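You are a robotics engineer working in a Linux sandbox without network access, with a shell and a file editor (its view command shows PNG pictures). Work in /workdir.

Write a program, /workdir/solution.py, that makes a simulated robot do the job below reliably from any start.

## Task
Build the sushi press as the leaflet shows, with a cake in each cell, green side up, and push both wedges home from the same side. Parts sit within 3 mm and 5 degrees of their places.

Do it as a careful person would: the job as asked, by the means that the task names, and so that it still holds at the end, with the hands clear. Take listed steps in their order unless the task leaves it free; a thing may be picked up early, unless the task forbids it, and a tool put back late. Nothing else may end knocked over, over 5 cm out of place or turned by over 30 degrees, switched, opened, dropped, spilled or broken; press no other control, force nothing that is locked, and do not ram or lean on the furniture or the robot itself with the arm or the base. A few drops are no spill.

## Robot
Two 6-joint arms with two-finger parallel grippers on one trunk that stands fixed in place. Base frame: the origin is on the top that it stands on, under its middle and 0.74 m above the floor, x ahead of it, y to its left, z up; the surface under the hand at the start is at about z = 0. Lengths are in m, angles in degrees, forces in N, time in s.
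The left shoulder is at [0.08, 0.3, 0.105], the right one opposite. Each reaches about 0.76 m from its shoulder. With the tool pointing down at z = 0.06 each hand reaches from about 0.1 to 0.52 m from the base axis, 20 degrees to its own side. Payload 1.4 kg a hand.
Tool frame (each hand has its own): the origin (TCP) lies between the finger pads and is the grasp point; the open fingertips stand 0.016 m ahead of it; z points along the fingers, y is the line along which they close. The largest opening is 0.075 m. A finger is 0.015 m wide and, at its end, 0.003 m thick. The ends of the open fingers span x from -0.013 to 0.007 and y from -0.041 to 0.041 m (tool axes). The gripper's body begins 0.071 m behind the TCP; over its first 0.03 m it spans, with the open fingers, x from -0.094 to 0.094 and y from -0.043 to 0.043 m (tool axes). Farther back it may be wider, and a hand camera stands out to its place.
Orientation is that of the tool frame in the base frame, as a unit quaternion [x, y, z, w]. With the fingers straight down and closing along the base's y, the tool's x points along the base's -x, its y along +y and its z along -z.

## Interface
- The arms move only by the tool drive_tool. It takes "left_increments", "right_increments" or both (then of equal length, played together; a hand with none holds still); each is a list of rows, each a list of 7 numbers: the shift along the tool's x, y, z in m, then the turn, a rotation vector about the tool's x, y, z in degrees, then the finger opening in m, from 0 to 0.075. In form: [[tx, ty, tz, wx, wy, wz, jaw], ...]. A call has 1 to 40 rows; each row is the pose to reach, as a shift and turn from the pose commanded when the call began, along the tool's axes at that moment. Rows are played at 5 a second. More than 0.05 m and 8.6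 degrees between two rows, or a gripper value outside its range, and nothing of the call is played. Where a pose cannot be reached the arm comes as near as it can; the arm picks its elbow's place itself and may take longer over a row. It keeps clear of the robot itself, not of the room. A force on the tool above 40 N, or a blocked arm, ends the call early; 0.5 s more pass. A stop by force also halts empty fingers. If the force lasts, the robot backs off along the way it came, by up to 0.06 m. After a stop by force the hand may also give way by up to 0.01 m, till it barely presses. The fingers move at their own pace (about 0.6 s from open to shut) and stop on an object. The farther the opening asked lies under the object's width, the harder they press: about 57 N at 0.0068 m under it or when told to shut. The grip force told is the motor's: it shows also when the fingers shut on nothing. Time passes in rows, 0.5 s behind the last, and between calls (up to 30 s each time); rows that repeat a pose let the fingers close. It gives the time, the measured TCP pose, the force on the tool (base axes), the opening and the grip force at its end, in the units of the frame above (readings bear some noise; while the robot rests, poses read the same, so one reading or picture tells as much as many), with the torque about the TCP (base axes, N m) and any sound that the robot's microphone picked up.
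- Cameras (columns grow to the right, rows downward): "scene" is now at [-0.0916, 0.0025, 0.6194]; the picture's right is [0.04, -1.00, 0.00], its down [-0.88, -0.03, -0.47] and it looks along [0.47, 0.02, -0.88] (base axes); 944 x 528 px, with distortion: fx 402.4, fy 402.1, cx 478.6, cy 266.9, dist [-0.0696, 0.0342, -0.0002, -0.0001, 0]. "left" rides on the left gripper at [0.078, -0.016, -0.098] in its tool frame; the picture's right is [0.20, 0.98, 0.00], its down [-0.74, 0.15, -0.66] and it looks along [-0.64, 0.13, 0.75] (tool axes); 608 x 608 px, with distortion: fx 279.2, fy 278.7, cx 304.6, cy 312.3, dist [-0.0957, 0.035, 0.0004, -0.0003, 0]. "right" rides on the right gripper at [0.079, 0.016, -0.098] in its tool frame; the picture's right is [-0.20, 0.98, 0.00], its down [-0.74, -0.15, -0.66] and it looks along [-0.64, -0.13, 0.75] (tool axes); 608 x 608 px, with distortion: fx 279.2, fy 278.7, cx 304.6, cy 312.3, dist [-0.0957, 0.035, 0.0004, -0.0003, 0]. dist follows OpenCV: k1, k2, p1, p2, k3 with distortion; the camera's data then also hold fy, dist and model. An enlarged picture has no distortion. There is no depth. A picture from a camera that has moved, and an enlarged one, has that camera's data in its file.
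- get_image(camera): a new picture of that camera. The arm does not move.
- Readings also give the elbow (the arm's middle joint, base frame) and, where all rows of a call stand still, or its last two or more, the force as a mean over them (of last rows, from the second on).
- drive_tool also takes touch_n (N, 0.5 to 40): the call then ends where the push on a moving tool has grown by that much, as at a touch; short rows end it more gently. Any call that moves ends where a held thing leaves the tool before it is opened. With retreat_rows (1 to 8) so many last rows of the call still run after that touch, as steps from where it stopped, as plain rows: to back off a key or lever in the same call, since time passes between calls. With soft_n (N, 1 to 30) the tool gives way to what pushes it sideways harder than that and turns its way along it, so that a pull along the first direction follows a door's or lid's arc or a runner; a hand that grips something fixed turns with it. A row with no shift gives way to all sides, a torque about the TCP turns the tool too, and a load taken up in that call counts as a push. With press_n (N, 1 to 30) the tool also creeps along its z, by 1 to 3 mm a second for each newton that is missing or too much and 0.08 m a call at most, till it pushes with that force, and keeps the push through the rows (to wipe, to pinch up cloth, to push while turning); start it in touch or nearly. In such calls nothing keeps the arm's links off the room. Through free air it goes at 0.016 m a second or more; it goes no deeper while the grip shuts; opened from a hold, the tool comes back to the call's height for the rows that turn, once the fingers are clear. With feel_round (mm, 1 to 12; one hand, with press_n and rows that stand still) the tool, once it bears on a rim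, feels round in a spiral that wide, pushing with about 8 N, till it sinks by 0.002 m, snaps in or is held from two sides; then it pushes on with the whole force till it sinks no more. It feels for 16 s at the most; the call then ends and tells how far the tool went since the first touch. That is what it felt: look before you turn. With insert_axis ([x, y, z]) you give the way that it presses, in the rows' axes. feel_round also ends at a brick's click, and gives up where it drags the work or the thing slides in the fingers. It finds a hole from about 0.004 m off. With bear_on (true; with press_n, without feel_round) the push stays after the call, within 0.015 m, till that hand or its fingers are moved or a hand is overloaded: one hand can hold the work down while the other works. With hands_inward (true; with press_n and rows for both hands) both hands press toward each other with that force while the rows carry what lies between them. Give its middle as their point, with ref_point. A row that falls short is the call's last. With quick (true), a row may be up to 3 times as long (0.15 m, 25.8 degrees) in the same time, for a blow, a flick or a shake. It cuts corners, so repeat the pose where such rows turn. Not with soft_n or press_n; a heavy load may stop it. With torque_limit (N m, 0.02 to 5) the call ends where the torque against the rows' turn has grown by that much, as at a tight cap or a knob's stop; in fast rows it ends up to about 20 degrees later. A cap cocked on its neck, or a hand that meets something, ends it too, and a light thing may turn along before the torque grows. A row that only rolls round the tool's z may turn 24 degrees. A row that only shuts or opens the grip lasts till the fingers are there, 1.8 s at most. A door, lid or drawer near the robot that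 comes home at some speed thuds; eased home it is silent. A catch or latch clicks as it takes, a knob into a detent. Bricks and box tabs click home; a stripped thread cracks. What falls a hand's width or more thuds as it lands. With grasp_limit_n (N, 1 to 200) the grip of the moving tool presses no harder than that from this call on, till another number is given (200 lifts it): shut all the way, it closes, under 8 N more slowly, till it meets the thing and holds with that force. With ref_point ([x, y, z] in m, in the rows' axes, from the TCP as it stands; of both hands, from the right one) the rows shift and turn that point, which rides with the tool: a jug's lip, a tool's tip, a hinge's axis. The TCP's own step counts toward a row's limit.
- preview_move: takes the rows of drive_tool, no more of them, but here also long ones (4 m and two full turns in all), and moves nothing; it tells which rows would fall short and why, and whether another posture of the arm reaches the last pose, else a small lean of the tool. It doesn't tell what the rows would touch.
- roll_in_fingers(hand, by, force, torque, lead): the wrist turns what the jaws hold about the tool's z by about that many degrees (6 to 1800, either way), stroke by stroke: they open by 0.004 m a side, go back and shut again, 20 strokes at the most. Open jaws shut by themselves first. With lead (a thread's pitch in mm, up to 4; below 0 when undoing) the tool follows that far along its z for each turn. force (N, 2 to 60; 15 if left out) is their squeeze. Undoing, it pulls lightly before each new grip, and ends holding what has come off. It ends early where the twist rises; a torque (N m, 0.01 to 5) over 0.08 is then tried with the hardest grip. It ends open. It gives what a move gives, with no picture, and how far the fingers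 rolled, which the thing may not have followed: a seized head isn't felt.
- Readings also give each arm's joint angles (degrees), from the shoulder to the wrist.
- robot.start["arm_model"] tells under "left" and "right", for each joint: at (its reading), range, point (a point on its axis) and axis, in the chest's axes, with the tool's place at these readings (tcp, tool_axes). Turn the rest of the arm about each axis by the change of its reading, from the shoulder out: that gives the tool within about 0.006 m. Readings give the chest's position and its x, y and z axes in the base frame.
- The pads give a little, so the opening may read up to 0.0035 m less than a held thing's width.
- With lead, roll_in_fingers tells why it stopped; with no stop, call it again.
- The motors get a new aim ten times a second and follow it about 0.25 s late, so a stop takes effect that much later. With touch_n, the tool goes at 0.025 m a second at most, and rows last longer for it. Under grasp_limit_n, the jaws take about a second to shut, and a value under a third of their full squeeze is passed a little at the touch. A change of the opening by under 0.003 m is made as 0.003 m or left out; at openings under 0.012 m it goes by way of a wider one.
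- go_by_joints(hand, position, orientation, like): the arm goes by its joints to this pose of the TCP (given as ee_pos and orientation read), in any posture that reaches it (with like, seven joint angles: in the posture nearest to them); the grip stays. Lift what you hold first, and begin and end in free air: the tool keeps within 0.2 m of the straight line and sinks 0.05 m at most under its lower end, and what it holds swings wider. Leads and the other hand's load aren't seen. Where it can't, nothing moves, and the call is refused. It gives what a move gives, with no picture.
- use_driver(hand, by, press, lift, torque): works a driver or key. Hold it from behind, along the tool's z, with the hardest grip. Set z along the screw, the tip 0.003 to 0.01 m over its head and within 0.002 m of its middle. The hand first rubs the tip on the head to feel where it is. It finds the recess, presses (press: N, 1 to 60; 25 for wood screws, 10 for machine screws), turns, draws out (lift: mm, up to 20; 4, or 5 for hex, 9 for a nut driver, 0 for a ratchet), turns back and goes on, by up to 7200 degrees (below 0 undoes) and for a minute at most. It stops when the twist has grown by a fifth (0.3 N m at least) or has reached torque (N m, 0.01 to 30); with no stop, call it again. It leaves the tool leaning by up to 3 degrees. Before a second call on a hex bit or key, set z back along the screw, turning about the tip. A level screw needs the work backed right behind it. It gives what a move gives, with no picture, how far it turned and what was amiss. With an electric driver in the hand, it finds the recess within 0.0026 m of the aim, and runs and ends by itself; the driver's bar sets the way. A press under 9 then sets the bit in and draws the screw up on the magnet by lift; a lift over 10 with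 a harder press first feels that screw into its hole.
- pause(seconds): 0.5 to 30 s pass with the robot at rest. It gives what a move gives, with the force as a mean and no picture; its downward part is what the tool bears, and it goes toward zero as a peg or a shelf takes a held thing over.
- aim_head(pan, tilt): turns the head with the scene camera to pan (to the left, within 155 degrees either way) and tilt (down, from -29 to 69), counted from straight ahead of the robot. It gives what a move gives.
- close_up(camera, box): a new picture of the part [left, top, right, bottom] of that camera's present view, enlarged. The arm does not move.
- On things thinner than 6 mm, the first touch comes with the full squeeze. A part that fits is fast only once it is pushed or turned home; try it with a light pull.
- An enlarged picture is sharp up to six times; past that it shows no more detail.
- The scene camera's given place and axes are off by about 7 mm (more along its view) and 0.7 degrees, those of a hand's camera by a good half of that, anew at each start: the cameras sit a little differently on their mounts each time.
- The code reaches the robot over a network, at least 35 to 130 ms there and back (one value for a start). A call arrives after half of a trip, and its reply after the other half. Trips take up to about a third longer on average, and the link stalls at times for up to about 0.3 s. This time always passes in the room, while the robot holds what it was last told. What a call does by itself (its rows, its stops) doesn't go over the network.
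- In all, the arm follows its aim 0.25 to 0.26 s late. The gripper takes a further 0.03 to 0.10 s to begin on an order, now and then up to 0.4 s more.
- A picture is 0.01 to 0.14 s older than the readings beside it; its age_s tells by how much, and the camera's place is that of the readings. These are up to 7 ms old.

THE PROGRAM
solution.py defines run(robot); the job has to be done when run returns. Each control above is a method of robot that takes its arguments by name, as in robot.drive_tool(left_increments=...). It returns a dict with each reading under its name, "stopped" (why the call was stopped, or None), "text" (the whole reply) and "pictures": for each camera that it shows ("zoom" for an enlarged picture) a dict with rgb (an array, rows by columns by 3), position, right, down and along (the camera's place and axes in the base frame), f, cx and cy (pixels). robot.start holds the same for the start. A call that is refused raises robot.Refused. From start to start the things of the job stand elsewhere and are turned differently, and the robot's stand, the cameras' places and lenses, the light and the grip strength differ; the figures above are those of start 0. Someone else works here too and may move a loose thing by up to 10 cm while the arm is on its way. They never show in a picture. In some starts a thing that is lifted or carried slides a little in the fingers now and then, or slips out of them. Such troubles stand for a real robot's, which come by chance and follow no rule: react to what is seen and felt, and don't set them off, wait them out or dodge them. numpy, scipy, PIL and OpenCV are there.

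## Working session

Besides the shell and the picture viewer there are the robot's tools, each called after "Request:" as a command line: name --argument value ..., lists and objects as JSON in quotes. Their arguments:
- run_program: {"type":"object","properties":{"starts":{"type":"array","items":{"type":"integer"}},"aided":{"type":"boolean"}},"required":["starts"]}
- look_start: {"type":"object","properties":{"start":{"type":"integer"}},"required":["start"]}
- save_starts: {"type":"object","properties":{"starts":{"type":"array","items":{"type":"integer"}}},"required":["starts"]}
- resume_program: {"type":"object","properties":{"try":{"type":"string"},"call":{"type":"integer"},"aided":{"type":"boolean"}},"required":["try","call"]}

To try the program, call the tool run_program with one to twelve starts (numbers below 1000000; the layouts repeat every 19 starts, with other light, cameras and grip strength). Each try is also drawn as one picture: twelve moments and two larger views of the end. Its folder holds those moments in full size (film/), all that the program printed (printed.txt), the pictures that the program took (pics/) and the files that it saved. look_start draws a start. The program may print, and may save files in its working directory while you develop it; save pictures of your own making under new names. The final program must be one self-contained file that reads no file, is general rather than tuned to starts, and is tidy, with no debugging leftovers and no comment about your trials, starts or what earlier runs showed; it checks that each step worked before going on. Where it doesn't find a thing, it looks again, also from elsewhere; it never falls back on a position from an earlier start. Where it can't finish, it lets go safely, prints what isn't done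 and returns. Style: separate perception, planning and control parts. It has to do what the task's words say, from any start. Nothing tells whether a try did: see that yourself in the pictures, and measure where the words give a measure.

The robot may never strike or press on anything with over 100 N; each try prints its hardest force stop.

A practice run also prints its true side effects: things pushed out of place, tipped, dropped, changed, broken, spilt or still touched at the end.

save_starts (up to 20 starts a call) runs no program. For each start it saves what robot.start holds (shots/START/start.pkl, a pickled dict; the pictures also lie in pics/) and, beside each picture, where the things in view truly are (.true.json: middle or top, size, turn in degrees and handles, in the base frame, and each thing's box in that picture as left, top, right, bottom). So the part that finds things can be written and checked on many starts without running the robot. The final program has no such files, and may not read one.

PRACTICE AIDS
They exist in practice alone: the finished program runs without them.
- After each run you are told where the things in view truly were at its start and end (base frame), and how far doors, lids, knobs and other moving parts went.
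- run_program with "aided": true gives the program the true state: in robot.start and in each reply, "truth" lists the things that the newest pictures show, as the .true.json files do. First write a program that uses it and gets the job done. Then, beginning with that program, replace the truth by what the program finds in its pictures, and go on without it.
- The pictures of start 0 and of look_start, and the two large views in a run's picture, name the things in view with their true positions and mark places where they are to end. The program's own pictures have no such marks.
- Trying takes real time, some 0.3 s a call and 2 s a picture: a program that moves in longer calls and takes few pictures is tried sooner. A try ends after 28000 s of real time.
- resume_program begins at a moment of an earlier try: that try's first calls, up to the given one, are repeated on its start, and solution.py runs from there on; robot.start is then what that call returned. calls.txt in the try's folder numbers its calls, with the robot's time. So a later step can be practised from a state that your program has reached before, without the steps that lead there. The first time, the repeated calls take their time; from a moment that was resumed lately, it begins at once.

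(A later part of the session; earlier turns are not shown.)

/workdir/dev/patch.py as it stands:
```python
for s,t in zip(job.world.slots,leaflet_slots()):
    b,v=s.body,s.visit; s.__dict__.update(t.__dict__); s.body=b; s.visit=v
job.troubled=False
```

```bash
cd /workdir && sed -n 75,146p runs/056_start58/dev.txt | cut -c1-190; echo ...; sed -n 246,313p runs/056_start58/dev.txt | cut -c1-190
```

```text
 376  255 #112 PICK near long wall left w10 tilt 0  jaw 28 g0.6 c0.0 drop None at [219.9 304.2  48.1] 
 386  273 #118     loose long wall True 0.71/364 moved [-0.1  0.2  0.  -0.1 -0.  -0.2] cam [ 0.4 -0.5 -0.1  0.3  0.  -0. ] err [-0.4 -4.4  0.1] yaw 87/-92 tilt 0/0
 388  275 #120       drive left 5 [-0.7 -0.5 27.9] {'touch_n': 5.0} F [ 0.9 -0.2 -0.5] w 29.0   
 388  276 #120     feel_to left 0.8 [-0.5  0.4 -0.5] 0.5 deg
 388  276 #121       drive left 2 [-0.  -0.1  3.9] {'touch_n': 5.0} F [-0.3  0.4  0.9] w 29.0   
 388  277 #121     feel_to left 0.4 [0.3 0.2 0. ] 0.6 deg
 389  280 #123     shut {'grasp_limit_n': 40.0} w 9.4 N 38.1
 391  281 #125     held True 0.83/209 moved [-1.5 -0.3 -0.   0.2  0.5 -0.1] w 9.4 err [-1.  -4.3  0. ] yaw 88/-93 tilt 1/0
 393  281 #126     check False 0.68/1182 [0. 0. 0. 0. 0. 0.]
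 395  281 #127 PUT left w10 tilt 1  jaw 20 g0.0 c0.0 drop 0.0 at [290.2   4.   61.6]
 406  293 #131     held True 0.78/209 moved [ 0.4 -0.2  1.3 -0.1 -1.5  0.1] w 9.2 err [-3.  -5.  -0.1] yaw -90/90 tilt 2/1
 410  296 #134     held True 0.78/205 moved [ 0.1  0.  -0.1  0.   0.2 -0.1] w 9.2 err [-2.8 -4.7  1.1] yaw -90/90 tilt 1/1
 411  296 #134     press left True 0.62/722 cam moved [ 1.   0.1 -0.2  0.   0.1 -0. ] mount [-1.2  1.8 -6.8] sd [0.6 0.8 0.8]
 412  296 #135       drive left 2 [-0.4 -1.2  0.3] {'touch_n': 8.0} F [ 0.8 -1.2  0.2] w 9.2   
 412  298 #135     feel_to left 1.7 [-0.2  0.6 -1.6] 0.2 deg
 412  298 #136       drive left 2 [-0.1  0.  -0.2] {'touch_n': 8.0} F [ 0.4  0.5 -0.9] w 9.2   
 412  298 #136     feel_to left 1.7 [ 0.2  0.5 -1.6] 0.2 deg
 414  298 #137     held True 0.78/204 moved [-0.1 -0.  -0.1  0.  -0.3  0.1] w 9.2 err [-2.  -4.5  1.6] yaw -90/90 tilt 0/0
 415  298 #137     press left True 0.58/778 cam moved [ 0.  -0.2  0.   0.  -0.  -0.1] mount [-1.2  1.8 -6.9] sd [0.6 0.7 0.8]
 416  298 #138       drive left 2 [-0.2  0.1 -0.3] {'touch_n': 8.0} F [ 0.  -0.3 -0.5] w 9.2   
 416  300 #138     feel_to left 1.7 [ 0.1  0.7 -1.6] 0.2 deg
 417  300 #139       drive left 2 [-0.1 -0.  -0.2] {'touch_n': 8.0} F [-2.1  2.4 -0.9] w 9.2   
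 417  301 #139     feel_to left 0.7 [ 0.6 -0.2 -0.1] 0.3 deg
 418  301 #140       drive left 4 [-0.5  0.5 19.5] {'touch_n': 8.0} F [0.  1.4 0.1] w 9.0 stopped in row 4 (left hand): the force on the tool changed by as much  
 419  303 #141       drive left 2 [-1.5  0.4  5.8] {'touch_n': 12.8} F [ 1.7 -1.9 10.8] w 9.0   
 419  304 #141     feel_to left 5.1 [0.1 1.4 4.9] 0.5 deg
 419  304 #141 !! The near long wall stuck short of its place.
 422  305 #143     check False 0.61/844 [0. 0. 0. 0. 0. 0.]
 426  305 #145     held True 0.71/209 moved [ 0.6 -0.4  0.1 -0.1  0.  -0.3] w 9.0 err [-2.  -2.8  3.9] yaw -90/90 tilt 1/0
 427  305 #145     press left True 0.59/744 cam moved [-0.4  0.4 -0.4  0.1 -0.   0.1] mount [-1.2  1.9 -6.9] sd [0.6 0.7 0.8]
 428  305 #146       drive left 2 [-1.2  1.2 -1.1] {'touch_n': 8.0} F [-1.   3.7 -0.6] w 9.0   
 428  307 #146     feel_to left 1.3 [-0.4  1.  -0.7] 0.8 deg
 430  307 #147     held True 0.70/210 moved [-0.  -0.  -0.   0.1 -0.1  0. ] w 9.0 err [-1.6 -2.5  4.2] yaw -90/90 tilt 1/1
 431  307 #147     press left True 0.53/753 cam moved [-0.3 -0.5  0.2 -0.4  0.1 -0.1] mount [-1.2  1.7 -6.8] sd [0.6 0.7 0.8]
 432  307 #148       drive left 2 [ 0.3  0.2 -0.1] {'touch_n': 8.0} F [ 0.6 -0.6  0.1] w 9.0   
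 432  309 #148     feel_to left 1.8 [-1.2  0.4 -1.3] 0.2 deg
 432  309 #149       drive left 2 [-0.1  0.2 -0.3] {'touch_n': 8.0} F [ 1.2 -1.3  0.3] w 9.0   
 432  310 #149     feel_to left 1.8 [-1.2  0.4 -1.3] 0.2 deg
 433  310 #150       drive left 3 [-0.5  0.6 12.3] {'touch_n': 8.0} F [-2.2  1.7 -0.7] w 9.0 stopped in row 3 (left hand): the force on the tool changed by as much  
 434  311 #151       drive left 2 [-2.5  1.9  6.3] {'touch_n': 12.8} F [-0.7  0.9  2.4] w 9.0 stopped in row 2 (left hand): the force on the tool changed by as much  
 434  312 #151     feel_to left 6.3 [-1.   2.3  5.8] 0.3 deg
 434  312 #151 !! The near long wall stuck short of its place.
 437  313 #153     check False 0.63/854 [0. 0. 0. 0. 0. 0.]
 441  313 #155     held True 0.70/208 moved [ 0.1 -0.   0.1 -0.   0.1 -0.1] w 9.0 err [-1.9 -3.2  4.3] yaw -90/90 tilt 1/0
 442  313 #155     press left True 0.55/745 cam moved [ 0.2  0.3  0.2  0.3 -0.   0.1] mount [-1.2  1.8 -6.8] sd [0.6 0.7 0.8]
 443  313 #156       drive left 2 [-3.4  0.3 -1.4] {'touch_n': 8.0} F [-0.8  1.1 -0.3] w 9.0   
 443  315 #156     feel_to left 1.5 [ 0.2  1.3 -0.6] 0.3 deg
 445  315 #157     held True 0.71/207 moved [-0.   0.   0.   0.  -0.1  0. ] w 9.0 err [-3.3 -3.9  4.3] yaw -90/90 tilt 0/0
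 446  315 #157     press left True 0.53/742 cam moved [ 0.5 -0.8 -0.3 -0.3  0.1 -0.2] mount [-1.2  1.6 -6.8] sd [0.6 0.7 0.8]
 447  315 #158       drive left 2 [-1.  -0.7 -0.2] {'touch_n': 8.0} F [-0.8  2.1 -0.9] w 9.0   
 447  317 #158     feel_to left 1.8 [ 0.4 -1.6  0.7] 0.4 deg
 448  317 #159       drive left 2 [ 0.4 -0.1  0.2] {'touch_n': 8.0} F [-0.7  0.4  0. ] w 9.0   
 448  318 #159     feel_to left 1.7 [ 0.6 -1.6  0.2] 0.4 deg
 449  318 #160       drive left 3 [-0.1  0.2 12.5] {'touch_n': 8.0} F [-1.1  2.  -0.8] w 9.0 stopped in row 2 (left hand): the force on the tool changed by as much  
 450  319 #161       drive left 3 [ 0.8 -1.  11.9] {'touch_n': 12.8} F [-1.5  2.1  0. ] w 9.0 stopped in row 3 (left hand): the force on the tool changed by as much  
 450  320 #161     feel_to left 11.7 [ 1.1 -0.6 11.6] 1.0 deg
 450  320 #161 !! The near long wall stuck short of its place.
 452  321 #163     check False 0.66/858 [0. 0. 0. 0. 0. 0.]
 455  321 #165     held True 0.73/209 moved [-0.2 -0.  -0.3  0.  -0.2 -0. ] w 9.0 err [-1.6 -1.3  4.5] yaw -90/90 tilt 1/0
 456  321 #165     press left True 0.56/711 cam moved [-1.   1.3  0.7  0.2 -0.2  0.2] mount [-1.2  1.7 -6.8] sd [0.6 0.7 0.8]
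 457  321 #166       drive left 2 [4.7 0.4 0.2] {'touch_n': 8.0} F [-0.1 -0.5  1.8] w 9.0   
 457  323 #166     feel_to left 3.3 [ 0.4 -3.1 -0.9] 0.6 deg
 458  323 #167       drive left 2 [ 1.4 -0.3 -0.4] {'touch_n': 8.0} F [ 0.1 -0.4 -0.1] w 9.0   
 458  324 #167     feel_to left 0.7 [-0.3 -0.5 -0.3] 0.4 deg
 460  324 #168     held True 0.72/206 moved [ 0.   0.   0.1  0.   0.2 -0. ] w 9.0 err [-1.7 -2.7  4.2] yaw -90/90 tilt 0/1
 461  324 #168     press left True 0.55/752 cam moved [ 0.   0.   0.3 -0.1 -0.1  0. ] mount [-1.2  1.7 -6.8] sd [0.6 0.7 0.8]
 462  324 #169       drive left 2 [ 0.5  0.  -0.2] {'touch_n': 8.0} F [ 1.6 -2.4 -0.7] w 9.0   
 462  326 #169     feel_to left 0.3 [-0.2  0.2 -0.2] 0.4 deg
 463  326 #170       drive left 3 [-0.4  0.4 12.4] {'touch_n': 8.0} F [ 2.  -1.9  3.5] w 9.0 stopped in row 3 (left hand): the force on the tool changed by as much  
 464  327 #171       drive left 2 [0.3 0.8 6.4] {'touch_n': 12.8} F [-1.4  0.8 -0.8] w 9.0 stopped in row 2 (left hand): the force on the tool changed by as much  
 464  328 #171     feel_to left 5.8 [-0.2  0.6  5.7] 0.6 deg
 464  328 #171 !! The near long wall stuck short of its place.
...
 548  386 #239 !! The near long wall stuck short of its place.
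 551  387 #241     check False 0.62/851 [0. 0. 0. 0. 0. 0.]
 554  387 #243     held True 0.69/208 moved [-0.   0.  -0.2 -0.1  0.5  0.1] w 9.0 err [-2.7 -3.5  4.1] yaw -90/90 tilt 1/0
 555  387 #243     press left True 0.53/747 cam moved [-0.1 -0.8 -0.4 -0.2  0.2 -0.2] mount [-1.2  1.6 -6.7] sd [0.7 0.7 0.9]
 556  387 #244       drive left 2 [-6.   0.4 -1.4] {'touch_n': 8.0} F [-0.5  3.6 -0.3] w 9.0   
 556  389 #244     feel_to left 4.1 [-0.6  4.1  0.3] 1.4 deg
 557  389 #245     held True 0.68/209 moved [ 0.1  0.  -0.  -0.   0.1  0. ] w 9.0 err [-3.1 -4.3  3.9] yaw -90/90 tilt 1/1
 558  389 #245     press left True 0.56/692 cam moved [ 1.1 -0.5 -0.8  0.   0.2  0. ] mount [-1.2  1.5 -6.7] sd [0.7 0.7 0.9]
 559  389 #246       drive left 2 [-3.2 -0.8  0.3] {'touch_n': 8.0} F [1.7 0.5 2.1] w 9.0   
 559  391 #246     feel_to left 5.2 [0.2 5.2 0.2] 1.2 deg
 560  391 #247     held True 0.70/210 moved [ 0. -0.  0. -0.  0.  0.] w 9.0 err [-2.  -3.2  4. ] yaw -90/90 tilt 1/1
 561  391 #247     press left True 0.59/697 cam moved [ 0.4  0.4 -0.2  0.4 -0.1  0.1] mount [-1.2  1.5 -6.7] sd [0.7 0.7 0.9]
 562  391 #248       drive left 2 [-2.9 -0.1 -0.2] {'touch_n': 8.0} F [0.2 2.7 1.6] w 9.0   
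 562  392 #248     feel_to left 5.4 [-0.6  5.4  0.1] 1.5 deg
 563  392 #249     held True 0.70/210 moved [-0.  0.  0.  0.  0.  0.] w 9.0 err [-3.  -2.9  4.1] yaw -90/90 tilt 2/1
 564  392 #249     press left True 0.56/759 cam moved [ 0.5  0.1 -0.2  0.   0.   0. ] mount [-1.2  1.5 -6.7] sd [0.7 0.7 0.9]
 565  392 #250       drive left 2 [-2.6 -0.2  0.2] {'touch_n': 8.0} F [1.6 2.5 1.3] w 9.0   
 565  394 #250     feel_to left 5.6 [-0.2  5.6  0.2] 1.4 deg
 565  394 #251       drive left 3 [-2.9  0.7 12.5] {'touch_n': 8.0} F [0.5 0.3 0.6] w 9.0 stopped in row 3 (left hand): the force on the tool changed by as much  
 566  395 #252       drive left 3 [-8.8  1.5  5.9] {'touch_n': 12.8} F [0.4 4.1 9.1] w 9.0   
 566  397 #252     feel_to left 9.0 [-1.6  7.1  5.3] 1.9 deg
 566  397 #252 !! The near long wall stuck short of its place.
 568  398 #254     check False 0.64/834 [0. 0. 0. 0. 0. 0.]
 571  398 #256     held True 0.68/211 moved [ 0.1  0.   0.1 -0.3 -0.2 -0. ] w 9.0 err [-2.  -2.2  4.9] yaw -90/90 tilt 1/1
 572  398 #256     press left True 0.60/673 cam moved [-0.3  0.1 -0.   0.1 -0.1  0. ] mount [-1.2  1.5 -6.7] sd [0.7 0.7 0.9]
 572  398 #257       drive left 2 [ 2.9  0.4 -5.7] {'touch_n': 8.0} F [-0.6  2.5 -0.8] w 9.0   
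 572  400 #257     feel_to left 8.2 [ 0.5 -8.1 -1.3] 1.9 deg
 574  400 #258     held True 0.68/209 moved [-0.1 -0.   0.1  0.2 -0.1  0. ] w 9.0 err [-0.8 -1.4  4.8] yaw -90/90 tilt 2/3
 575  400 #258     press left True 0.60/628 cam moved [-1.   0.3  0.8  0.1 -0.1  0. ] mount [-1.2  1.5 -6.7] sd [0.7 0.7 0.9]
 576  400 #259       drive left 3 [ 9.  -0.  -1.9] {'touch_n': 8.0} F [ 1.5 -0.9 -0.7] w 9.0   
 576  402 #259     feel_to left 3.9 [-0.4 -3.9 -0.2] 1.3 deg
 577  402 #260       drive left 2 [ 1.9  0.1 -0.1] {'touch_n': 8.0} F [-1.4  0.8 -1. ] w 9.0   
 577  403 #260     feel_to left 2.5 [ 0.5 -2.2  0.9] 1.0 deg
 578  403 #261     held True 0.69/208 moved [ 0.  -0.   0.   0.1  0.1 -0. ] w 9.0 err [-0.8 -0.3  3.7] yaw -90/90 tilt 1/2
 579  403 #261     press left True 0.58/697 cam moved [-0.9  0.8  0.8 -0.3 -0.2 -0. ] mount [-1.2  1.5 -6.7] sd [0.7 0.7 0.9]
 580  403 #262       drive left 2 [2.9 0.7 0.7] {'touch_n': 8.0} F [-0.4 -1.8 -0.4] w 9.0   
 580  404 #262     feel_to left 0.6 [-0.1 -0.6 -0.1] 0.6 deg
 583  404 #263     held True 0.79/208 moved [-1.7  0.6  4.6  0.4  0.2  0.1] w 9.0 err [-0.9 -4.1 -0.1] yaw -90/90 tilt 0/1
 584  404 #263     press left True 0.55/769 cam moved [-0.3 -0.5  0.5 -0.3  0.  -0.2] mount [-1.2  1.5 -6.7] sd [0.7 0.7 0.9]
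 585  404 #264       drive left 2 [ 2.5 -0.8 -4.8] {'touch_n': 8.0} F [-0.8  0.7 -0.4] w 9.0   
 585  406 #264     feel_to left 1.4 [ 0.1 -0.5 -1.4] 0.2 deg
 586  406 #265       drive left 3 [-0.4  0.3 12.2] {'touch_n': 8.0} F [-1.1  1.9 -0.3] w 9.0 stopped in row 3 (left hand): the force on the tool changed by as much  
 586  407 #266       drive left 2 [-1.8  0.8  6.9] {'touch_n': 12.8} F [-0.8 -0.4  6.5] w 9.0   
 586  408 #266     feel_to left 3.1 [-0.5  1.2  2.7] 0.3 deg
 589  411 #269     press left True 0.57/901 cam moved [ 0.8  0.7 -0.2  0.3 -0.1  0.2] mount [-1.2  1.6 -6.7] sd [0.7 0.7 0.9]
 590  411 #269     seated True 0.71/219 [-5.1  0.9  0.2] TRUE [-7. -0.  3.] 1.2 deg err [-1.  -7.1 -2.8] yaw -91/90 tilt 1/2
 595  417 #273     press left True 0.71/1316 cam moved [ 0.   0.1 -0.1  0.1  0.   0. ] mount [-1.2  1.6 -6.6] sd [0.7 0.7 0.8]
 596  417 #273     seated True 0.78/461 [-6.8  0.7  2.7] TRUE [-7. -0.  3.] 1.7 deg err [-1.2 -5.3 -0.3] yaw -91/90 tilt 2/2
 596  417 #273 !! The near long wall does not sit in its place.
 596  417 #273 PICK near long wall left w10 tilt 2  jaw 28 g0.6 c0.0 drop None at [290.8   9.7  64.6] 
 600  423 #276     loose long wall True 0.75/286 moved [-0.5 -0.9 -0.  -0.4  0.2 -0.4] cam [ 0.4  0.4  0.5 -0.   0.1  0.1] err [-1.9 -4.9 -0.4] yaw -91/90 tilt 2/2
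 601  424 #278       drive left 5 [-1.4  1.2 31.5] {'touch_n': 5.0} F [ 0.5 -0.2  0.5] w 27.8   
 601  426 #278     feel_to left 0.7 [-0.1  0.6 -0.3] 0.4 deg
 601  426 #279       drive left 2 [-0.3  0.2  4. ] {'touch_n': 5.0} F [-0.2 -0.1  0.3] w 27.8   
 601  427 #279     feel_to left 0.8 [-0.2 -0.1  0.8] 0.2 deg
 602  430 #281     shut {'grasp_limit_n': 40.0} w 9.4 N 36.4
 604  431 #283     held True 0.78/205 moved [-0.  -0.1 -0.5  0.   0.8 -0.2] w 9.4 err [-2.5 -4.  -0.4] yaw -91/89 tilt 3/2
 606  431 #284     check False 0.69/1012 [0. 0. 0. 0. 0. 0.]
 607  431 #285 PUT left w10 tilt 1  jaw 20 g0.0 c0.0 drop 0.0 at [290.2   2.9  61.4]
 610  434 #288     held True 0.79/205 moved [-0.  -0.  -0.1 -0.1  0.   0. ] w 9.4 err [-1.8 -4.8 -0.5] yaw -90/90 tilt 0/1
 613  437 #291     held True 0.79/205 moved [-0.   0.  -0.   0.1  0.  -0. ] w 9.4 err [-1.8 -4.1 -0.5] yaw -90/90 tilt 0/1
 614  437 #291     press left True 0.56/766 cam moved [-0.3  0.2 -0.3  0.1 -0.   0. ] mount [-1.1  1.6 -6.6] sd [0.6 0.7 0.8]
 615  437 #292       drive left 2 [-0.1  0.3  0.4] {'touch_n': 8.0} F [-0.3  0.9 -0.7] w 9.4   
 615  439 #292     feel_to left 1.0 [-0.4 -0.3  0.9] 0.1 deg
 616  439 #293       drive left 4 [ 0.1  0.6 19.6] {'touch_n': 8.0} F [-0.6  0.4  1.5] w 9.4   
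 616  440 #293     feel_to left 1.9 [-0.7  1.   1.4] 0.3 deg
 619  443 #296     press left True 0.59/845 cam moved [ 0.4 -0.  -0.4 -0.   0.  -0. ] mount [-1.1  1.6 -6.6] sd [0.6 0.7 0.8]
 619  443 #296     seated True 0.82/287 [-0.5 -0.2  0.2] TRUE [-0. -0.  0.] 0.3 deg err [-2.1 -4.7  0.2] yaw -90/90 tilt 0/0
```

```bash
cd /workdir && cat src/62_eyes.py
```

```text
# ======================================================================================
# Perception: taking pictures and keeping the world up to date
# ======================================================================================
SURE, GOOD, FAIR, POOR = 0.7, 0.52, 0.45, 0.35


def box_round(lens, camera, points, margin):
    """The box of a camera's plain picture that holds the points and a margin (m) round them."""
    points = (np.asarray(points)[:, None] + margin * np.vstack([np.eye(3), -np.eye(3)])).reshape(-1, 3)
    local = apply(inverse(camera), points)
    flat = np.clip(local[:, :2] / np.maximum(local[:, 2:], 0.02), -1.4, 1.4)
    square = np.minimum((flat ** 2).sum(1, keepdims=True), 2.0)
    pixels = flat * (1 + lens['dist'][0] * square + lens['dist'][1] * square ** 2) * lens['f'] + (lens['cx'], lens['cy'])
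    size = np.array(lens['rgb'].shape[1::-1])
    span = size * np.clip((np.ptp(np.clip(pixels, 0, size), axis=0) / size).max(), 0.22, 1)
    middle = (np.clip(pixels, 0, size).min(0) + np.clip(pixels, 0, size).max(0)) / 2
    corner = np.clip(middle - span / 2, 0, size - span)
    return [int(v) for v in np.r_[corner, corner + span]]


def carried_over(covariance, source, target):
    """The covariance of one frame's pose as felt in another frame."""
    A = adjoint(inverse(target) @ source)
    return A @ covariance @ A.T


def seat_priors(slot, base, fall):
    """The ways in which a part may lie after it was let go that far out of its slot, the right one first."""
    body, home = slot.body, slot.body.T
    if body.kind == 'wedge':
        tipped = home @ shift(y=-10.75 * MM) @ turn(X, 6 * DEG) @ shift(y=7 * MM)
        return [Prior(body, spread((0.7, slack, 0.25), (tilt, 1, 1.5)), T)
                for T, slack, tilt in ((home, 2.5, 0.4), (tipped, 4, 1.2), (tipped @ shift(y=-10 * MM), 7, 3))]
    twist = min(4.0, 0.15 / body.shape.radius)
    priors = [Prior(body, spread(2 + out / (4 * MM), twist + out / (3 * MM), pose(body.shape.centre)), moved(home, out * base.T[:3, 2]))
              for out in dict.fromkeys((0.0, fall / 2, fall))]
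    if body.kind == 'cake':
        tumbles = [turn(axis, angle * DEG) for axis in (X, Y) for angle in (30, -30, 60, -60, 90, -90)] + [OVERTURNED]
        priors += [Prior(body, spread(4, 8, pose(body.shape.centre)), home @ lying('cake', tumble)) for tumble in tumbles]
    return priors + [Prior(body, priors[0].covariance, T) for T in body.look_alikes()]


def toppled_priors(body, home):
    """The ways in which a long wall may lean or lie after it was pushed over in its groove."""
    middle, edge = pose(body.shape.centre), (FLOOR_TOP - SLAB_TOP) * MM
    over = [shift(y=-s * 5 * MM, z=edge) @ turn(X, s * lean * DEG) @ shift(y=s * 5 * MM, z=-sunk * MM)
            for s in (1, -1) for lean, sunk in ((90, 11), (90, 4), (60, 6), (35, 6), (18, 6))]
    off = [shift(y=-s * out * MM, z=(height - SLAB_TOP) * MM) @ turn(X, s * lean * DEG) @ inverse(middle)
           for s in (1, -1) for lean, out, height in ((130, 38, 18), (120, 43, 15), (150, 33, 21))]
    return [Prior(body, spread((3, 4, 2), (8, 1, 1), middle), home @ T) for T in over + off]


class Eyes:
    """Takes pictures and fits the world and the arms' calibrations to them."""

    def __init__(self, rig, arms, world):
        self.rig, self.arms, self.world = rig, arms, world
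        self.lenses, self.whites = rig.robot.start['pictures'], {}
        self.scene = self.scene_prior = None

    def _picture(self, name, camera=None, points=None, margin=0.0):
        lens = self.lenses[name]
        box = [0, 0, *lens['rgb'].shape[1::-1]] if points is None else box_round(lens, camera.T, points, margin)
        return self.rig.call('close_up', camera=name, box=box)['pictures']['zoom']

    def _classified(self, name, view, whole):
        """Whole pictures tell the colour of the table in this camera, by which materials are told apart."""
        whites = self.whites.setdefault(name, [])
        white = view.table_colour() if whole and len(whites) < 3 else None
        if white is not None:
            whites.append(white)
        colours = np.array(whites or [np.full(3, np.median(view.coarse))])
        view.classify(np.median(colours / colours[:, 1:2], axis=0) * np.median(colours[:, 1]), self.world.bodies)
        return view

    def aim_head(self, pan):
        self.rig.call('aim_head', pan=float(pan), tilt=58.0)
        self.scene = None

    def scene_view(self, points=None, margin=0.0):
        picture = self._picture('scene', self.scene, points, margin)
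        if self.scene is None:
            self.scene = Node(told_pose(picture))
            self.scene_prior = Prior(self.scene, spread((5, 5, 8), 0.6))
        screens = [node for arm in self.arms.values() for node in arm.nodes()]
        return self._classified('scene', View(picture, self.scene, screens, 4 * MM), points is None)

    def hand_view(self, arm, points=None, margin=0.0, hiders=()):
        picture = self._picture(arm.side, arm.camera, points, margin)
        arm.update(told_pose(picture) @ inverse(arm.calibration.told_mount))
        screens = arm.nodes()
        for node in screens[len(LINKS):]:
            node.ride_on(arm.camera)
        screens = [*screens[:2], *screens[len(LINKS):-1], *hiders]
        view = View(picture, arm.camera, screens, (1.2 if arm.calibrated else 4) * MM, True)
        return self._classified(arm.side, view, points is None)

    def _learn(self, arm, covariance):
        arm.calibration.learn(arm.q, arm.camera.T, covariance)

    def _expect(self, arm):
        mean, covariance = arm.calibration.expected_camera(arm.q)
        return Prior(arm.camera, covariance, mean)

    # ---------------------------------------------------------------- the scene camera
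    def find_base(self):
        """Finds the base in the whole scene picture."""
        view = self.scene_view()
        zone = self.world.zone() if self.world.home is not None else ((0.1, 0.6), (-0.45, 0.45))
        seated = self.world.press()[1:] if self.world.of_kind('base') else []
        found = search({'base': 1}, [view], [], zone, 0.25 if seated else 0.4)
        if not found:
            return None
        T = max((found[0].T @ flip for flip in symmetries('base')), key=lambda T: T[0, 1])
        if self.world.home is None:
            self.world.bodies.append(found[0])
            self.world.home = T[:3, 3] * (1, 1, 0)
        self.world.base.T = T
        return view

    def _follow_press(self, views, parts):
        """Fits the press near its place by some parts of it; gives the agreement, or None if they are hidden."""
        base = self.world.base
        views = views or [self.scene_view(base.corners(), 10 * MM)]
        before, pairs = base.T, [(view, body) for view in views for body in parts]
        share, number, _ = locate(pairs, self.world.bodies, Prior(base, base.level_spread((2, 2, 0.01), (0.01, 0.01, 1))), 2)
        if share < POOR or number < 150 or np.abs(apply(before, base.shape.corners) - base.corners()).max() < 1.5 * MM:
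            base.T = before
        return share if number >= 150 else None

    def check_press(self, views=None):
        """Follows the press in the scene camera, and searches for it if it shows poorly; True if it has been moved."""
        base, press = self.world.base, self.world.press()
        before, share = base.T, self._follow_press(views, press)
        if share is not None and share < GOOD:
            near = base.T
            rival = self.find_base() and self._follow_press(views, press)
            if not rival or rival < max(share + 0.05, FAIR):
                base.T = near
                if share < POOR and (self._follow_press(views, [base]) or 0) < GOOD:
                    raise Trouble('the press is not to be seen')
        return np.abs(apply(before, base.shape.corners) - base.corners()).max() > 4 * MM

    def toppled_walls(self, views=None):
        """The slots whose long wall no longer shows in its groove. Once the cross walls are all in, none can fall."""
        world, slots = self.world, []
        for slot in world.slots:
            if slot.kind == 'long wall' and slot.body and world.next_slot('divider'):
                views, body = views or [self.scene_view(world.base.corners(), 10 * MM)], slot.body
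                share, number, _ = locate([(view, body) for view in views], world.bodies, Prior(body, spread(0.7, 0.5)), 3)
                world.seat(slot, body)
                if share < POOR and number > 120:
                    slots.append(slot)
        return slots

    def _find_toppled(self, views):
        """Looks for a missing long wall in the press or leaning on it, where it doesn't stand out by its colour."""
        world = self.world
        for slot in world.slots:
            if slot.kind == 'long wall' and slot.visit and not slot.body and world.missing([slot.kind]):
                body, fits = Body(slot.kind, np.eye(4)), []
                for prior in toppled_priors(body, slot.poses(world.base)[0]):
                    body.T = prior.mean
                    share = locate([(view, body) for view in views], world.bodies + [body], prior, 4)[0]
                    fits.append((share - times_refuted(body, world.refuted) / 10, len(fits), body.T))
                share, _, body.T = max(fits)
                if share > GOOD:
                    world.bodies.append(body)

    def survey(self, wide=None):
        """Looks the whole table over with the scene camera: forgets what has moved and searches for what is missing."""
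        world, first = self.world, wide is not None
        (near, far), (right, left) = world.zone() * (1, 0.97) + ((0.06, 0), (0.04, 0))
        x, y = (near + far) / 2 - 0.04, world.home[1]
        views = [self.scene_view([(a, b, 0) for a in xs for b in ys], 10 * MM)
                 for xs in ((near, x), (x, far)) for ys in ((right + 0.08, y), (y, left - 0.08))]
        views.append(wide or self.scene_view())
        if first:
            self._level_scene(views)
        else:
            self.check_press(views)
        for slot in self.toppled_walls(views):
            print(f'The {slot.name} has fallen over.')
            for other in world.slots:
                if other is slot or (other.body and other.kind in CROSS_WALLS):
                    world.unseat(other)
        for body in world.loose() + ([] if first else world.of_kind(*BOARDS)):
            traces = trace_all([(view, body) for view in views], world.bodies, 5)
            share, number = agreement(traces, 2.5)
            if share < FAIR and number >= 25:
                world.bodies.remove(body)
        self._find_toppled(views)
        for kinds in SEARCH_ROUNDS[1:]:
            self._search(kinds, views, 0.4 if kinds == BOARDS else 0.47)
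            if first and kinds == BOARDS:
                self._level_scene(views)
                self._find_leaflet(views)
                for view in views:
                    view.classify(view.white, world.bodies)
        if first:
            self._level_scene(views)
        return views[-1]

    def _search(self, kinds, views, least):
        """Searches for the missing things of some kinds; again after a find, which may have drawn attention from others."""
        world, found = self.world, True
        while found and world.missing(kinds):
            total = sum(world.missing(kinds).values())
            wanted = dict.fromkeys(kinds, total) if kinds == CROSS_WALLS else world.missing(kinds)
            found = search(wanted, views, world.bodies, world.zone() + ((0, 0), (0.03, -0.03)), least, world.refuted)[:total]
            world.bodies += found
            if kinds == CROSS_WALLS:
                self._gauge(found, views)

    def _gauge(self, walls, views, weight=1.0):
        """End walls and dividers differ only in thickness, so each is fitted as both."""
        for wall in walls:
            others = [body for body in self.world.bodies if body is not wall]
            thick, thin = (rate(Body(kind, wall.T), views, others, self.world.ground(), 0.0) for kind in CROSS_WALLS)
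            wall.thickness += weight * (thick.agreement - thin.agreement)
        self.world.sort_cross_walls()

    def _level_scene(self, views):
        """Corrects the scene camera's pose so that the things found lie flat on the table."""
        world, things = self.world, [body for body in self.world.bodies if body.kind != 'leaflet']
        for reach in (6, 4):
            priors = [(world.ground() if body.kind in RESTS else Ground([])).resting_prior(body, 20, 5) for body in things]
            refine([(view, body) for view in views for body in things], world.bodies, priors + [self.scene_prior], reach)
        for body in world.of_kind('base', *BOARDS):
            body.T = Ground([]).resting_prior(body, 1, 1).mean

    def _find_leaflet(self, views):
        """The leaflet stands behind the press; where it isn't made out, the arms keep further off."""
        leaflet = Body('leaflet', pose(self.world.home + (0.16, 0, 0)))
        prior = Prior(leaflet, spread((18, 18, 1), (0.3, 1, 4)))
        if locate([(view, leaflet) for view in views], self.world.bodies + [leaflet], prior, 5)[0] < GOOD:
            leaflet.T = moved(prior.mean, -0.02 * X)
        self.world.bodies.append(leaflet)

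    # ---------------------------------------------------------------- the hands' cameras
    def fit_press(self, arm, views, without=None):
        """Finds where the hand's camera is against the press; False if the press doesn't show as it should."""
        pairs = [(view, body) for view in views for body in self.world.press() if body is not without]
        before, prior = arm.camera.T, self._expect(arm)
        wider = Prior(arm.camera, prior.covariance + carried_over(spread((1.5, 1.5, 0.5), 0.3), self.world.base.T, before), prior.mean)
        share, number, _ = locate(pairs, self.world.bodies, wider, 3 if arm.calibrated else 8)
        if share < (POOR if arm.calibrated else FAIR) or number < 100:
            arm.camera.T = before
            return False
        self._learn(arm, refine(pairs, self.world.bodies, [prior], 4)[1][arm.camera])
        return True

    def fit_pushed_press(self, arm, view):
        """The same for a press that the hand may have shifted or tilted, from which the arm must not learn."""
        prior, play = self._expect(arm), spread((1.5, 4, 0.5), (1.2, 0.2, 1.2))
        prior = Prior(arm.camera, prior.covariance + carried_over(play, self.world.base.T, arm.camera.T), arm.camera.T)
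        return locate([(view, body) for body in self.world.press()], self.world.bodies, prior, 5)[0] > POOR

    def _likeliest(self, view, priors, handicap, enough):
        """Fits a body from each prior, unless the first agrees well enough; gives the best one's agreement and number.

        Rice is full of edges, so a cake is judged by its green and its grains as well.
        """
        body, fits = priors[0].node, []
        for prior in priors:
            body.T = prior.mean
            share, number, _ = locate([(view, body)], self.world.bodies, prior, 4)
            share *= number / (number + 5)
            green, grain = (view.green_match(self.world.bodies), view.grain_match(body)) if body.kind == 'cake' else (0.0, 0.0)
            fits.append((share + green + grain - handicap * bool(fits) - 0.002 * prior.cost(), share, len(fits), body.T))
            if grain > 0.45 or (fits[0][1] > enough and body.kind != 'cake'):
                break
        _, share, which, body.T = max(fits, key=lambda fit: fit[0])
        return share, which

    def fit_held(self, arm, view, first=False):
        """Finds how the held part sits in the fingers: as it was taken, or slid between the pads. False if it doesn't show.

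        The first look also tells where the pads are, which a hard part then keeps to.
        """
        body, taken = arm.held, arm.camera.T @ arm.held_at
        pads, off = inverse(taken) @ arm.tool() @ PAD, 1.0 if first or body.kind == 'cake' else 0.4
        guesses = [(0, (0.7, 1.2 * off, 0.7), (off, 1, off)), (0, (6, 1.5 * off, 6), (1.5 * off, 10, 1.5 * off))]
        if body.kind == 'cake':
            body.shape = squashed_cake(int(np.abs(pads[:3, 1]).argmax()), min(1.0, round(arm.width() / arm.held_width, 2)))
            guesses += [(tip, (4, 1.5, 4), (1.5, 10, 1.5)) for tip in (25, -25, 50, -50)]
        priors = [Prior(body, spread(shifts, turns, pads), taken @ pads @ turn(Y, tip * DEG) @ inverse(pads))
                  for tip, shifts, turns in guesses]
        share, slid = self._likeliest(view, priors, 0.08, SURE - 0.05)
        seen = share > (FAIR if slid else POOR)
        if not seen:
            body.T = taken
        elif body.kind == 'cake' and (not slid or view.grain_match(body) > 0.3):
            arm.held_at, body.grain = body.local, view.grain_of(body)
        elif (first or slid) and share > GOOD:
            arm.held_at = body.local
        return seen

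    def fit_offered(self, taker, giver):
        """Finds where one hand is against the part that the other holds, which makes up for the errors of both arms."""
        body, view = giver.held, self.hand_view(taker, giver.held.corners(), 20 * MM, giver.nodes())
        before = taker.camera.T
        play = (self._expect(taker).covariance + carried_over(self._expect(giver).covariance, giver.camera.T, before)
                + carried_over(spread(1.5, 0.5), body.T, before))
        share, number, _ = locate([(view, body)], self.world.bodies, Prior(taker.camera, play), 5)
        if share > FAIR and number > 40:
            taker.calibration.pin(taker.q, taker.camera.T)
        else:
            taker.camera.T = before

    def fit_bar_ends(self, bar):
        """Shifts the bar along itself to where the scene camera shows its ends. The hand's camera sees little but its sides."""
        before, view, bodies = bar.T, self.scene_view(bar.corners(), 30 * MM), self.world.bodies
        locate([(view, bar)], bodies, Prior(bar, spread((0.3, 3, 3), 1.2)), 2)
        bar.T = before @ end_shift(bar, [view], bodies, 100 * MM)
        share, number, _ = locate([(view, bar)], bodies, Prior(bar, spread((5, 2, 2), 1)), 4)
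        bar.T = before @ shift(x=(inverse(before) @ bar.T)[0, 3] * (share > GOOD and number > 60))

    def learn_from_grip(self, arm, grip):
        """The part's faces lie against the pads, which shows where the camera is on the hand."""
        mount = inverse(arm.held.T @ grip.square) @ arm.camera.T
        arm.calibration.learn_mount(mount, spread((50, 0.5, 50), (1, 30, 1), inverse(mount) @ PAD))
        arm.calibration.pin(arm.q, arm.camera.T)

    def fit_loose(self, arm, body):
        """Finds a loose part near where it should be, from close by; False if it isn't there."""
        world, view = self.world, self.hand_view(arm, body.corners(), 22 * MM)
        camera_prior, fits = self._expect(arm), []
        if body.kind == 'bar':
            self.fit_bar_ends(body)
        elif body.kind in CROSS_WALLS:
            self._gauge([body], [view], 2.0)
        for T in [body.T] + body.look_alikes():
            body.T = T
            prior = world.ground().resting_prior(body, 2, 2)
            play = carried_over(camera_prior.covariance, arm.camera.T, T) + spread(1.5, min(4.0, 0.1 / body.shape.radius))
            share, number, _ = locate([(view, body)], world.bodies, Prior(body, prior.covariance + play), 5)
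            fits.append((support(share, number) * (0.95 if fits else 1), share, number, prior, body.T))
        body.support, share, number, prior, body.T = max(fits, key=lambda fit: fit[0])
        body.agreement, best = share, body
        if share < SURE:
            best = aslant(body, [view], [other for other in world.bodies if other is not body])
        if best.agreement < SURE - 0.1 * (body.kind != 'wedge'):
            best = max(best, self._search_near(body, [view], 40 * MM) or best, key=lambda rival: rival.agreement)
        if best.agreement > share + 0.03:
            body.T = best.T
            return True
        if share < GOOD or number < 40:
            return False
        before = arm.camera.T, body.T
        traces, covariances = refine([(view, body)], world.bodies, [camera_prior, prior], 4)
        if camera_prior.cost() + prior.cost() < 25 and agreement(traces)[0] > share - 0.15:
            self._learn(arm, covariances[arm.camera])
        else:
            arm.camera.T, body.T = before
        return True

    def _search_near(self, body, views, reach):
        others = [b for b in self.world.bodies if b is not body]
        found = search({body.kind: 1}, views, others, body.middle()[:2, None] + (-reach, reach))
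        return found[0] if found else None

    def find_again(self, arm, body):
        """Searches the hand's whole picture for a part that has gone from its place; forgets it if it isn't there."""
        found = self._search_near(body, [self.hand_view(arm)], 0.14)
        if found:
            body.T = found.T
        else:
            self.world.forget(body)

    def fit_seated(self, arm, slot, fall):
        """Finds a part that was let go that far out of its slot; False if it doesn't show near there."""
        body, base = slot.body, self.world.base
        view = self.hand_view(arm, body.corners(), 30 * MM)
        self.fit_press(arm, [view], without=body)
        home = body.T
        if body.kind == 'bar':
            self.fit_bar_ends(body)
        handicap, enough = 0.12 if body.kind == 'cake' else 0.04, 1.0 if body.kind == 'wedge' else SURE
        share, _ = self._likeliest(view, seat_priors(slot, base, fall), handicap, enough)
        others = [other for other in self.world.bodies if other is not body]
        seen = share > (GOOD + 0.05 if body.kind == 'bar' else FAIR)
        seen &= body.kind != 'cake' or view.green_match(self.world.bodies) > view.green_match(others)
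        if not seen:
            body.T = home
        return seen

    def search_missing(self, arm):
        """Searches the hand's whole picture for whatever is missing; gives the view."""
        view = self.hand_view(arm)
        for kinds in SEARCH_ROUNDS[2:]:
            self._search(kinds, [view], 0.5)
        return view
```

```bash
cd /workdir && cat src/60_arms.py; sed -n 150,200p dev/tail.py
```

```text
# ======================================================================================
# Control: the arms
# ======================================================================================
ROW_SHIFT, ROW_TURN, LEG_ROWS = 40 * MM, 8 * DEG, 18
LIGHT_TOUCH, FIRM_TOUCH, SURE_TOUCH = 5.0, 8.0, 12.0
SQUEEZE, GENTLE_SQUEEZE = 40.0, 15.0


class Trouble(Exception):
    """A step did not work."""


class Rig:
    """The robot and its latest readings."""

    def __init__(self, robot):
        self.robot, self.readings = robot, dict(robot.start)

    def call(self, control, **arguments):
        try:
            reply = getattr(self.robot, control)(**arguments)
        except self.robot.Refused as refusal:
            raise Trouble(f'{control} was refused: {refusal}') from None
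        self.readings.update(reply)
        return reply


def least_width(kind, width):
    """The least opening that the fingers read while they hold a part that wide."""
    return width - (13 * MM if kind == 'cake' else max(3.5 * MM, 0.12 * width))


def legs(side, path):
    """Cuts a path of joint angles at its corners into legs of tool poses, each of which sets off and ends gently."""
    qs = [path[0]]
    for a, b in zip(path, path[1:]):
        count = math.ceil(travel(a, b) / (10 * MM) - 1e-6)
        qs += [a + (b - a) * (i + 1) / count for i in range(count)]
    poses, steps = [tool_pose(side, q) for q in qs], np.diff(qs, axis=0)
    rows = np.cumsum([0] + [max(*np.divide(distance(A, B), (ROW_SHIFT, ROW_TURN)), np.abs(step).max() / ROW_TURN)
                            for A, B, step in zip(poses, poses[1:], steps)])
    corners = [i + 1 for i, (u, v) in enumerate(zip(steps, steps[1:])) if unit(u) @ unit(v) < math.cos(25 * DEG)]
    ends = rows[[0] + corners + [-1]]
    for begin, end in zip(ends, ends[1:]):
        cuts = np.linspace(begin, end, math.ceil((end - begin) / LEG_ROWS) + 1)
        for first, last in zip(cuts, cuts[1:]):
            shares = np.linspace(0, 1, math.ceil(1.5 * (last - first)) + 3)[1:]
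            stations = first + (last - first) * shares ** 2 * (3 - 2 * shares)
            yield [tool_pose(side, q) for q in np.transpose([np.interp(stations, rows, joint) for joint in np.transpose(qs)])]


class Arm:
    """One arm: where it reads that it is, where it truly is, what it holds, and its moves."""

    def __init__(self, rig, side):
        self.rig, self.side, self.jaw = rig, side, WIDEST
        self.calibration = Calibration(side, inverse(self._told_tool()) @ told_pose(rig.robot.start['pictures'][side]))
        self.camera, self.calibrated = Node(np.eye(4)), False
        self.held, self.held_width, self.held_at = None, 0.0, None
        self.update(self._told_tool())
        self.command, self.free_moves = self.reading, 0

    def _told_tool(self):
        readings = self.rig.readings
        return pose(readings[f'{self.side}_ee_pos'], Rotation.from_quat(readings[f'{self.side}_orientation']).as_matrix())

    def update(self, reading):
        self.reading, self.q = reading, joint_angles(self.side, reading)
        self.camera.T = self.calibration.tool(self.q) @ self.calibration.mount()

    def tool(self):
        return self.camera.T @ inverse(self.calibration.mount())

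    def width(self):
        return self.rig.readings[f'{self.side}_gripper_width']

    def grip(self):
        return Grip(self.held.kind, inverse(self.held.T) @ self.tool(), self.held_width)

    def nodes(self):
        return arm_nodes(self.calibration, self.q, self.width())

    def mover(self, space):
        load = self.held and (inverse(self.tool()) @ self.held.T, PART_CLOUDS[self.held.kind])
        return Mover(self.calibration, space, max(self.jaw, self.width()), load)

    def drive(self, poses, **options):
        """Plays tool poses as the arm would read them; gives the reason if it was stopped.

        Rows count from the pose last commanded, which is never told: the readings scatter round it, so it is averaged.
        """
        twists = [to_twist(inverse(self.command) @ T) for T in poses]
        rows = [[*map(float, v[:3]), *map(float, v[3:] / DEG), float(self.jaw)] for v in twists]
        stopped = self.rig.call('drive_tool', **{f'{self.side}_increments': rows}, **options)['stopped']
        self.update(self._told_tool())
        missed = distance(poses[-1], self.reading)[0]
        if stopped or missed > 6 * MM:
            self.command, self.free_moves = self.reading, 0
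        elif np.abs(twists).max() > 1e-4:
            self.free_moves += 1
            self.command = blend(poses[-1], self.reading, max(0.45 if missed > 1.8 * MM else 0.12, 1 / (self.free_moves + 1)))
        if stopped and self.held and 'left the tool' in stopped:
            return self.drive([self.command]) or stopped
        if self.has_lost_hold():
            raise Trouble(f'the {self.held.kind} has slipped from the fingers')
        return stopped

    def follow(self, path):
        for leg in legs(self.side, path):
            stopped = self.drive(leg)
            if stopped:
                raise Trouble(f'the {self.side} arm was stopped: {stopped}')

    def slide(self, T, **options):
        """Moves the tool straight to a true pose; gives the reason if it was stopped."""
        q = self.calibration.joints(T)
        if joint_margin(q) < -1.5 * DEG:
            raise Trouble(f'a pose is beyond the reach of the {self.side} arm')
        goal = tool_pose(self.side, q)
        length, angle = distance(self.command, goal)
        return self.drive(line(self.command, goal, max(8 * MM, length / 38), max(3 * DEG, angle / 38)) + [goal], **options)

    def feel_to(self, T, force):
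        """Slides toward a pose till it is there or something is in the way; gives the distance left.

        The joints' friction can feel like a touch, so after each stop it goes on more firmly.
        """
        left = distance(self.tool(), T)[0]
        for _ in range(8):
            stopped, before = self.slide(T, touch_n=force), left
            left = distance(self.tool(), T)[0]
            if not stopped or left < 1 * MM or (before - left < 1 * MM and force >= SURE_TOUCH):
                break
            force = min(1.6 * force, 1.4 * SURE_TOUCH)
        return left

    def set_jaw(self, jaw, **options):
        self.jaw = jaw
        for _ in range(5):
            before = self.width()
            self.drive([self.command], **options)
            if abs(self.width() - jaw) < 1 * MM or abs(self.width() - before) < 0.4 * MM:
                break

    def shut_softly(self, width):
        """Grips a cake. The least squeeze, which leaves no dent, varies; a feeble grip is let go and taken anew."""
        opening = self.jaw
        for attempt, (squeeze, share) in enumerate([(1.0, 0.9)] + [(1.5, 0.9)] * 4 + [(2.0, 0.9)] * 4 + [(2.0, 0.94)] * 4, 1):
            self.set_jaw(0.0, grasp_limit_n=squeeze)
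            if self.width() < share * width:
                return
            self.set_jaw(opening - attempt % 3 * MM)

    def take_hold(self, body, grip):
        """Notes that a body sits in the fingers. Their pads have centred it and turned it square to them."""
        pads, planned = inverse(body.T) @ self.tool() @ PAD, grip.square @ PAD
        closing = planned[:3, 1]
        squared = frame(pads[:3, 3] + closing * (closing @ (planned - pads)[:3, 3]),
                        pads[:3, 2] - closing * (closing @ pads[:3, 2]), closing)
        body.T = self.tool() @ PAD @ inverse(squared)
        body.ride_on(self.camera)
        self.held, self.held_width, self.held_at = body, grip.width, body.local

    def has_lost_hold(self):
        return self.held is not None and self.width() < least_width(self.held.kind, self.held_width)

    def part_with(self):
        """Notes that the held body no longer rides in the fingers; gives it."""
        body, self.held = self.held, None
        body.ride_on(None)
        body.shape, body.grain = SHAPES[body.kind], None
        return body

    bs=[t for t in _truth[0] if t['name']=='sushi press base'][0]
    B=max((pose(np.array(bs['centre'])*(1,1,0))@turn(Z,bs['yaw']*DEG+k) for k in (0,math.pi)),key=lambda T:T[0,1])
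    for slot in w.slots:
        ts=[t for t in _truth[0] if _NAMES.get(t['name'])==slot.kind]
        if slot.kind=='cake': ts=[t for t in ts if np.linalg.norm(apply(inverse(B),t['centre'])-apply(slot.local,SHAPES['cake'].centre))<25*MM]
        if not ts and slot.kind=='cake' and slot.body: continue
        if not ts: bad.append(slot.name+' unseen'); continue
        o,t=min((((apply(inverse(B),t['centre'])-apply(slot.local,SHAPES[slot.kind].centre))/MM,t) for t in ts),key=lambda x:np.linalg.norm(x[0]))
        if np.linalg.norm(o)>(7 if slot.kind=='cake' else 2.6) or t['tilt']>4: bad.append('%s %s t%d'%(slot.name,o.round(),t['tilt']))
        if slot.kind=='wedge': out.append(round(o[1],1))
    print('JUDGE','FAIL '+'; '.join(bad)[:300] if bad else 'OK','wedges',*out,{k:((v[1]-v[0])/MM).round().tolist() for k,v in _still.items() if np.linalg.norm(v[1]-v[0])>3*MM} or '')
```

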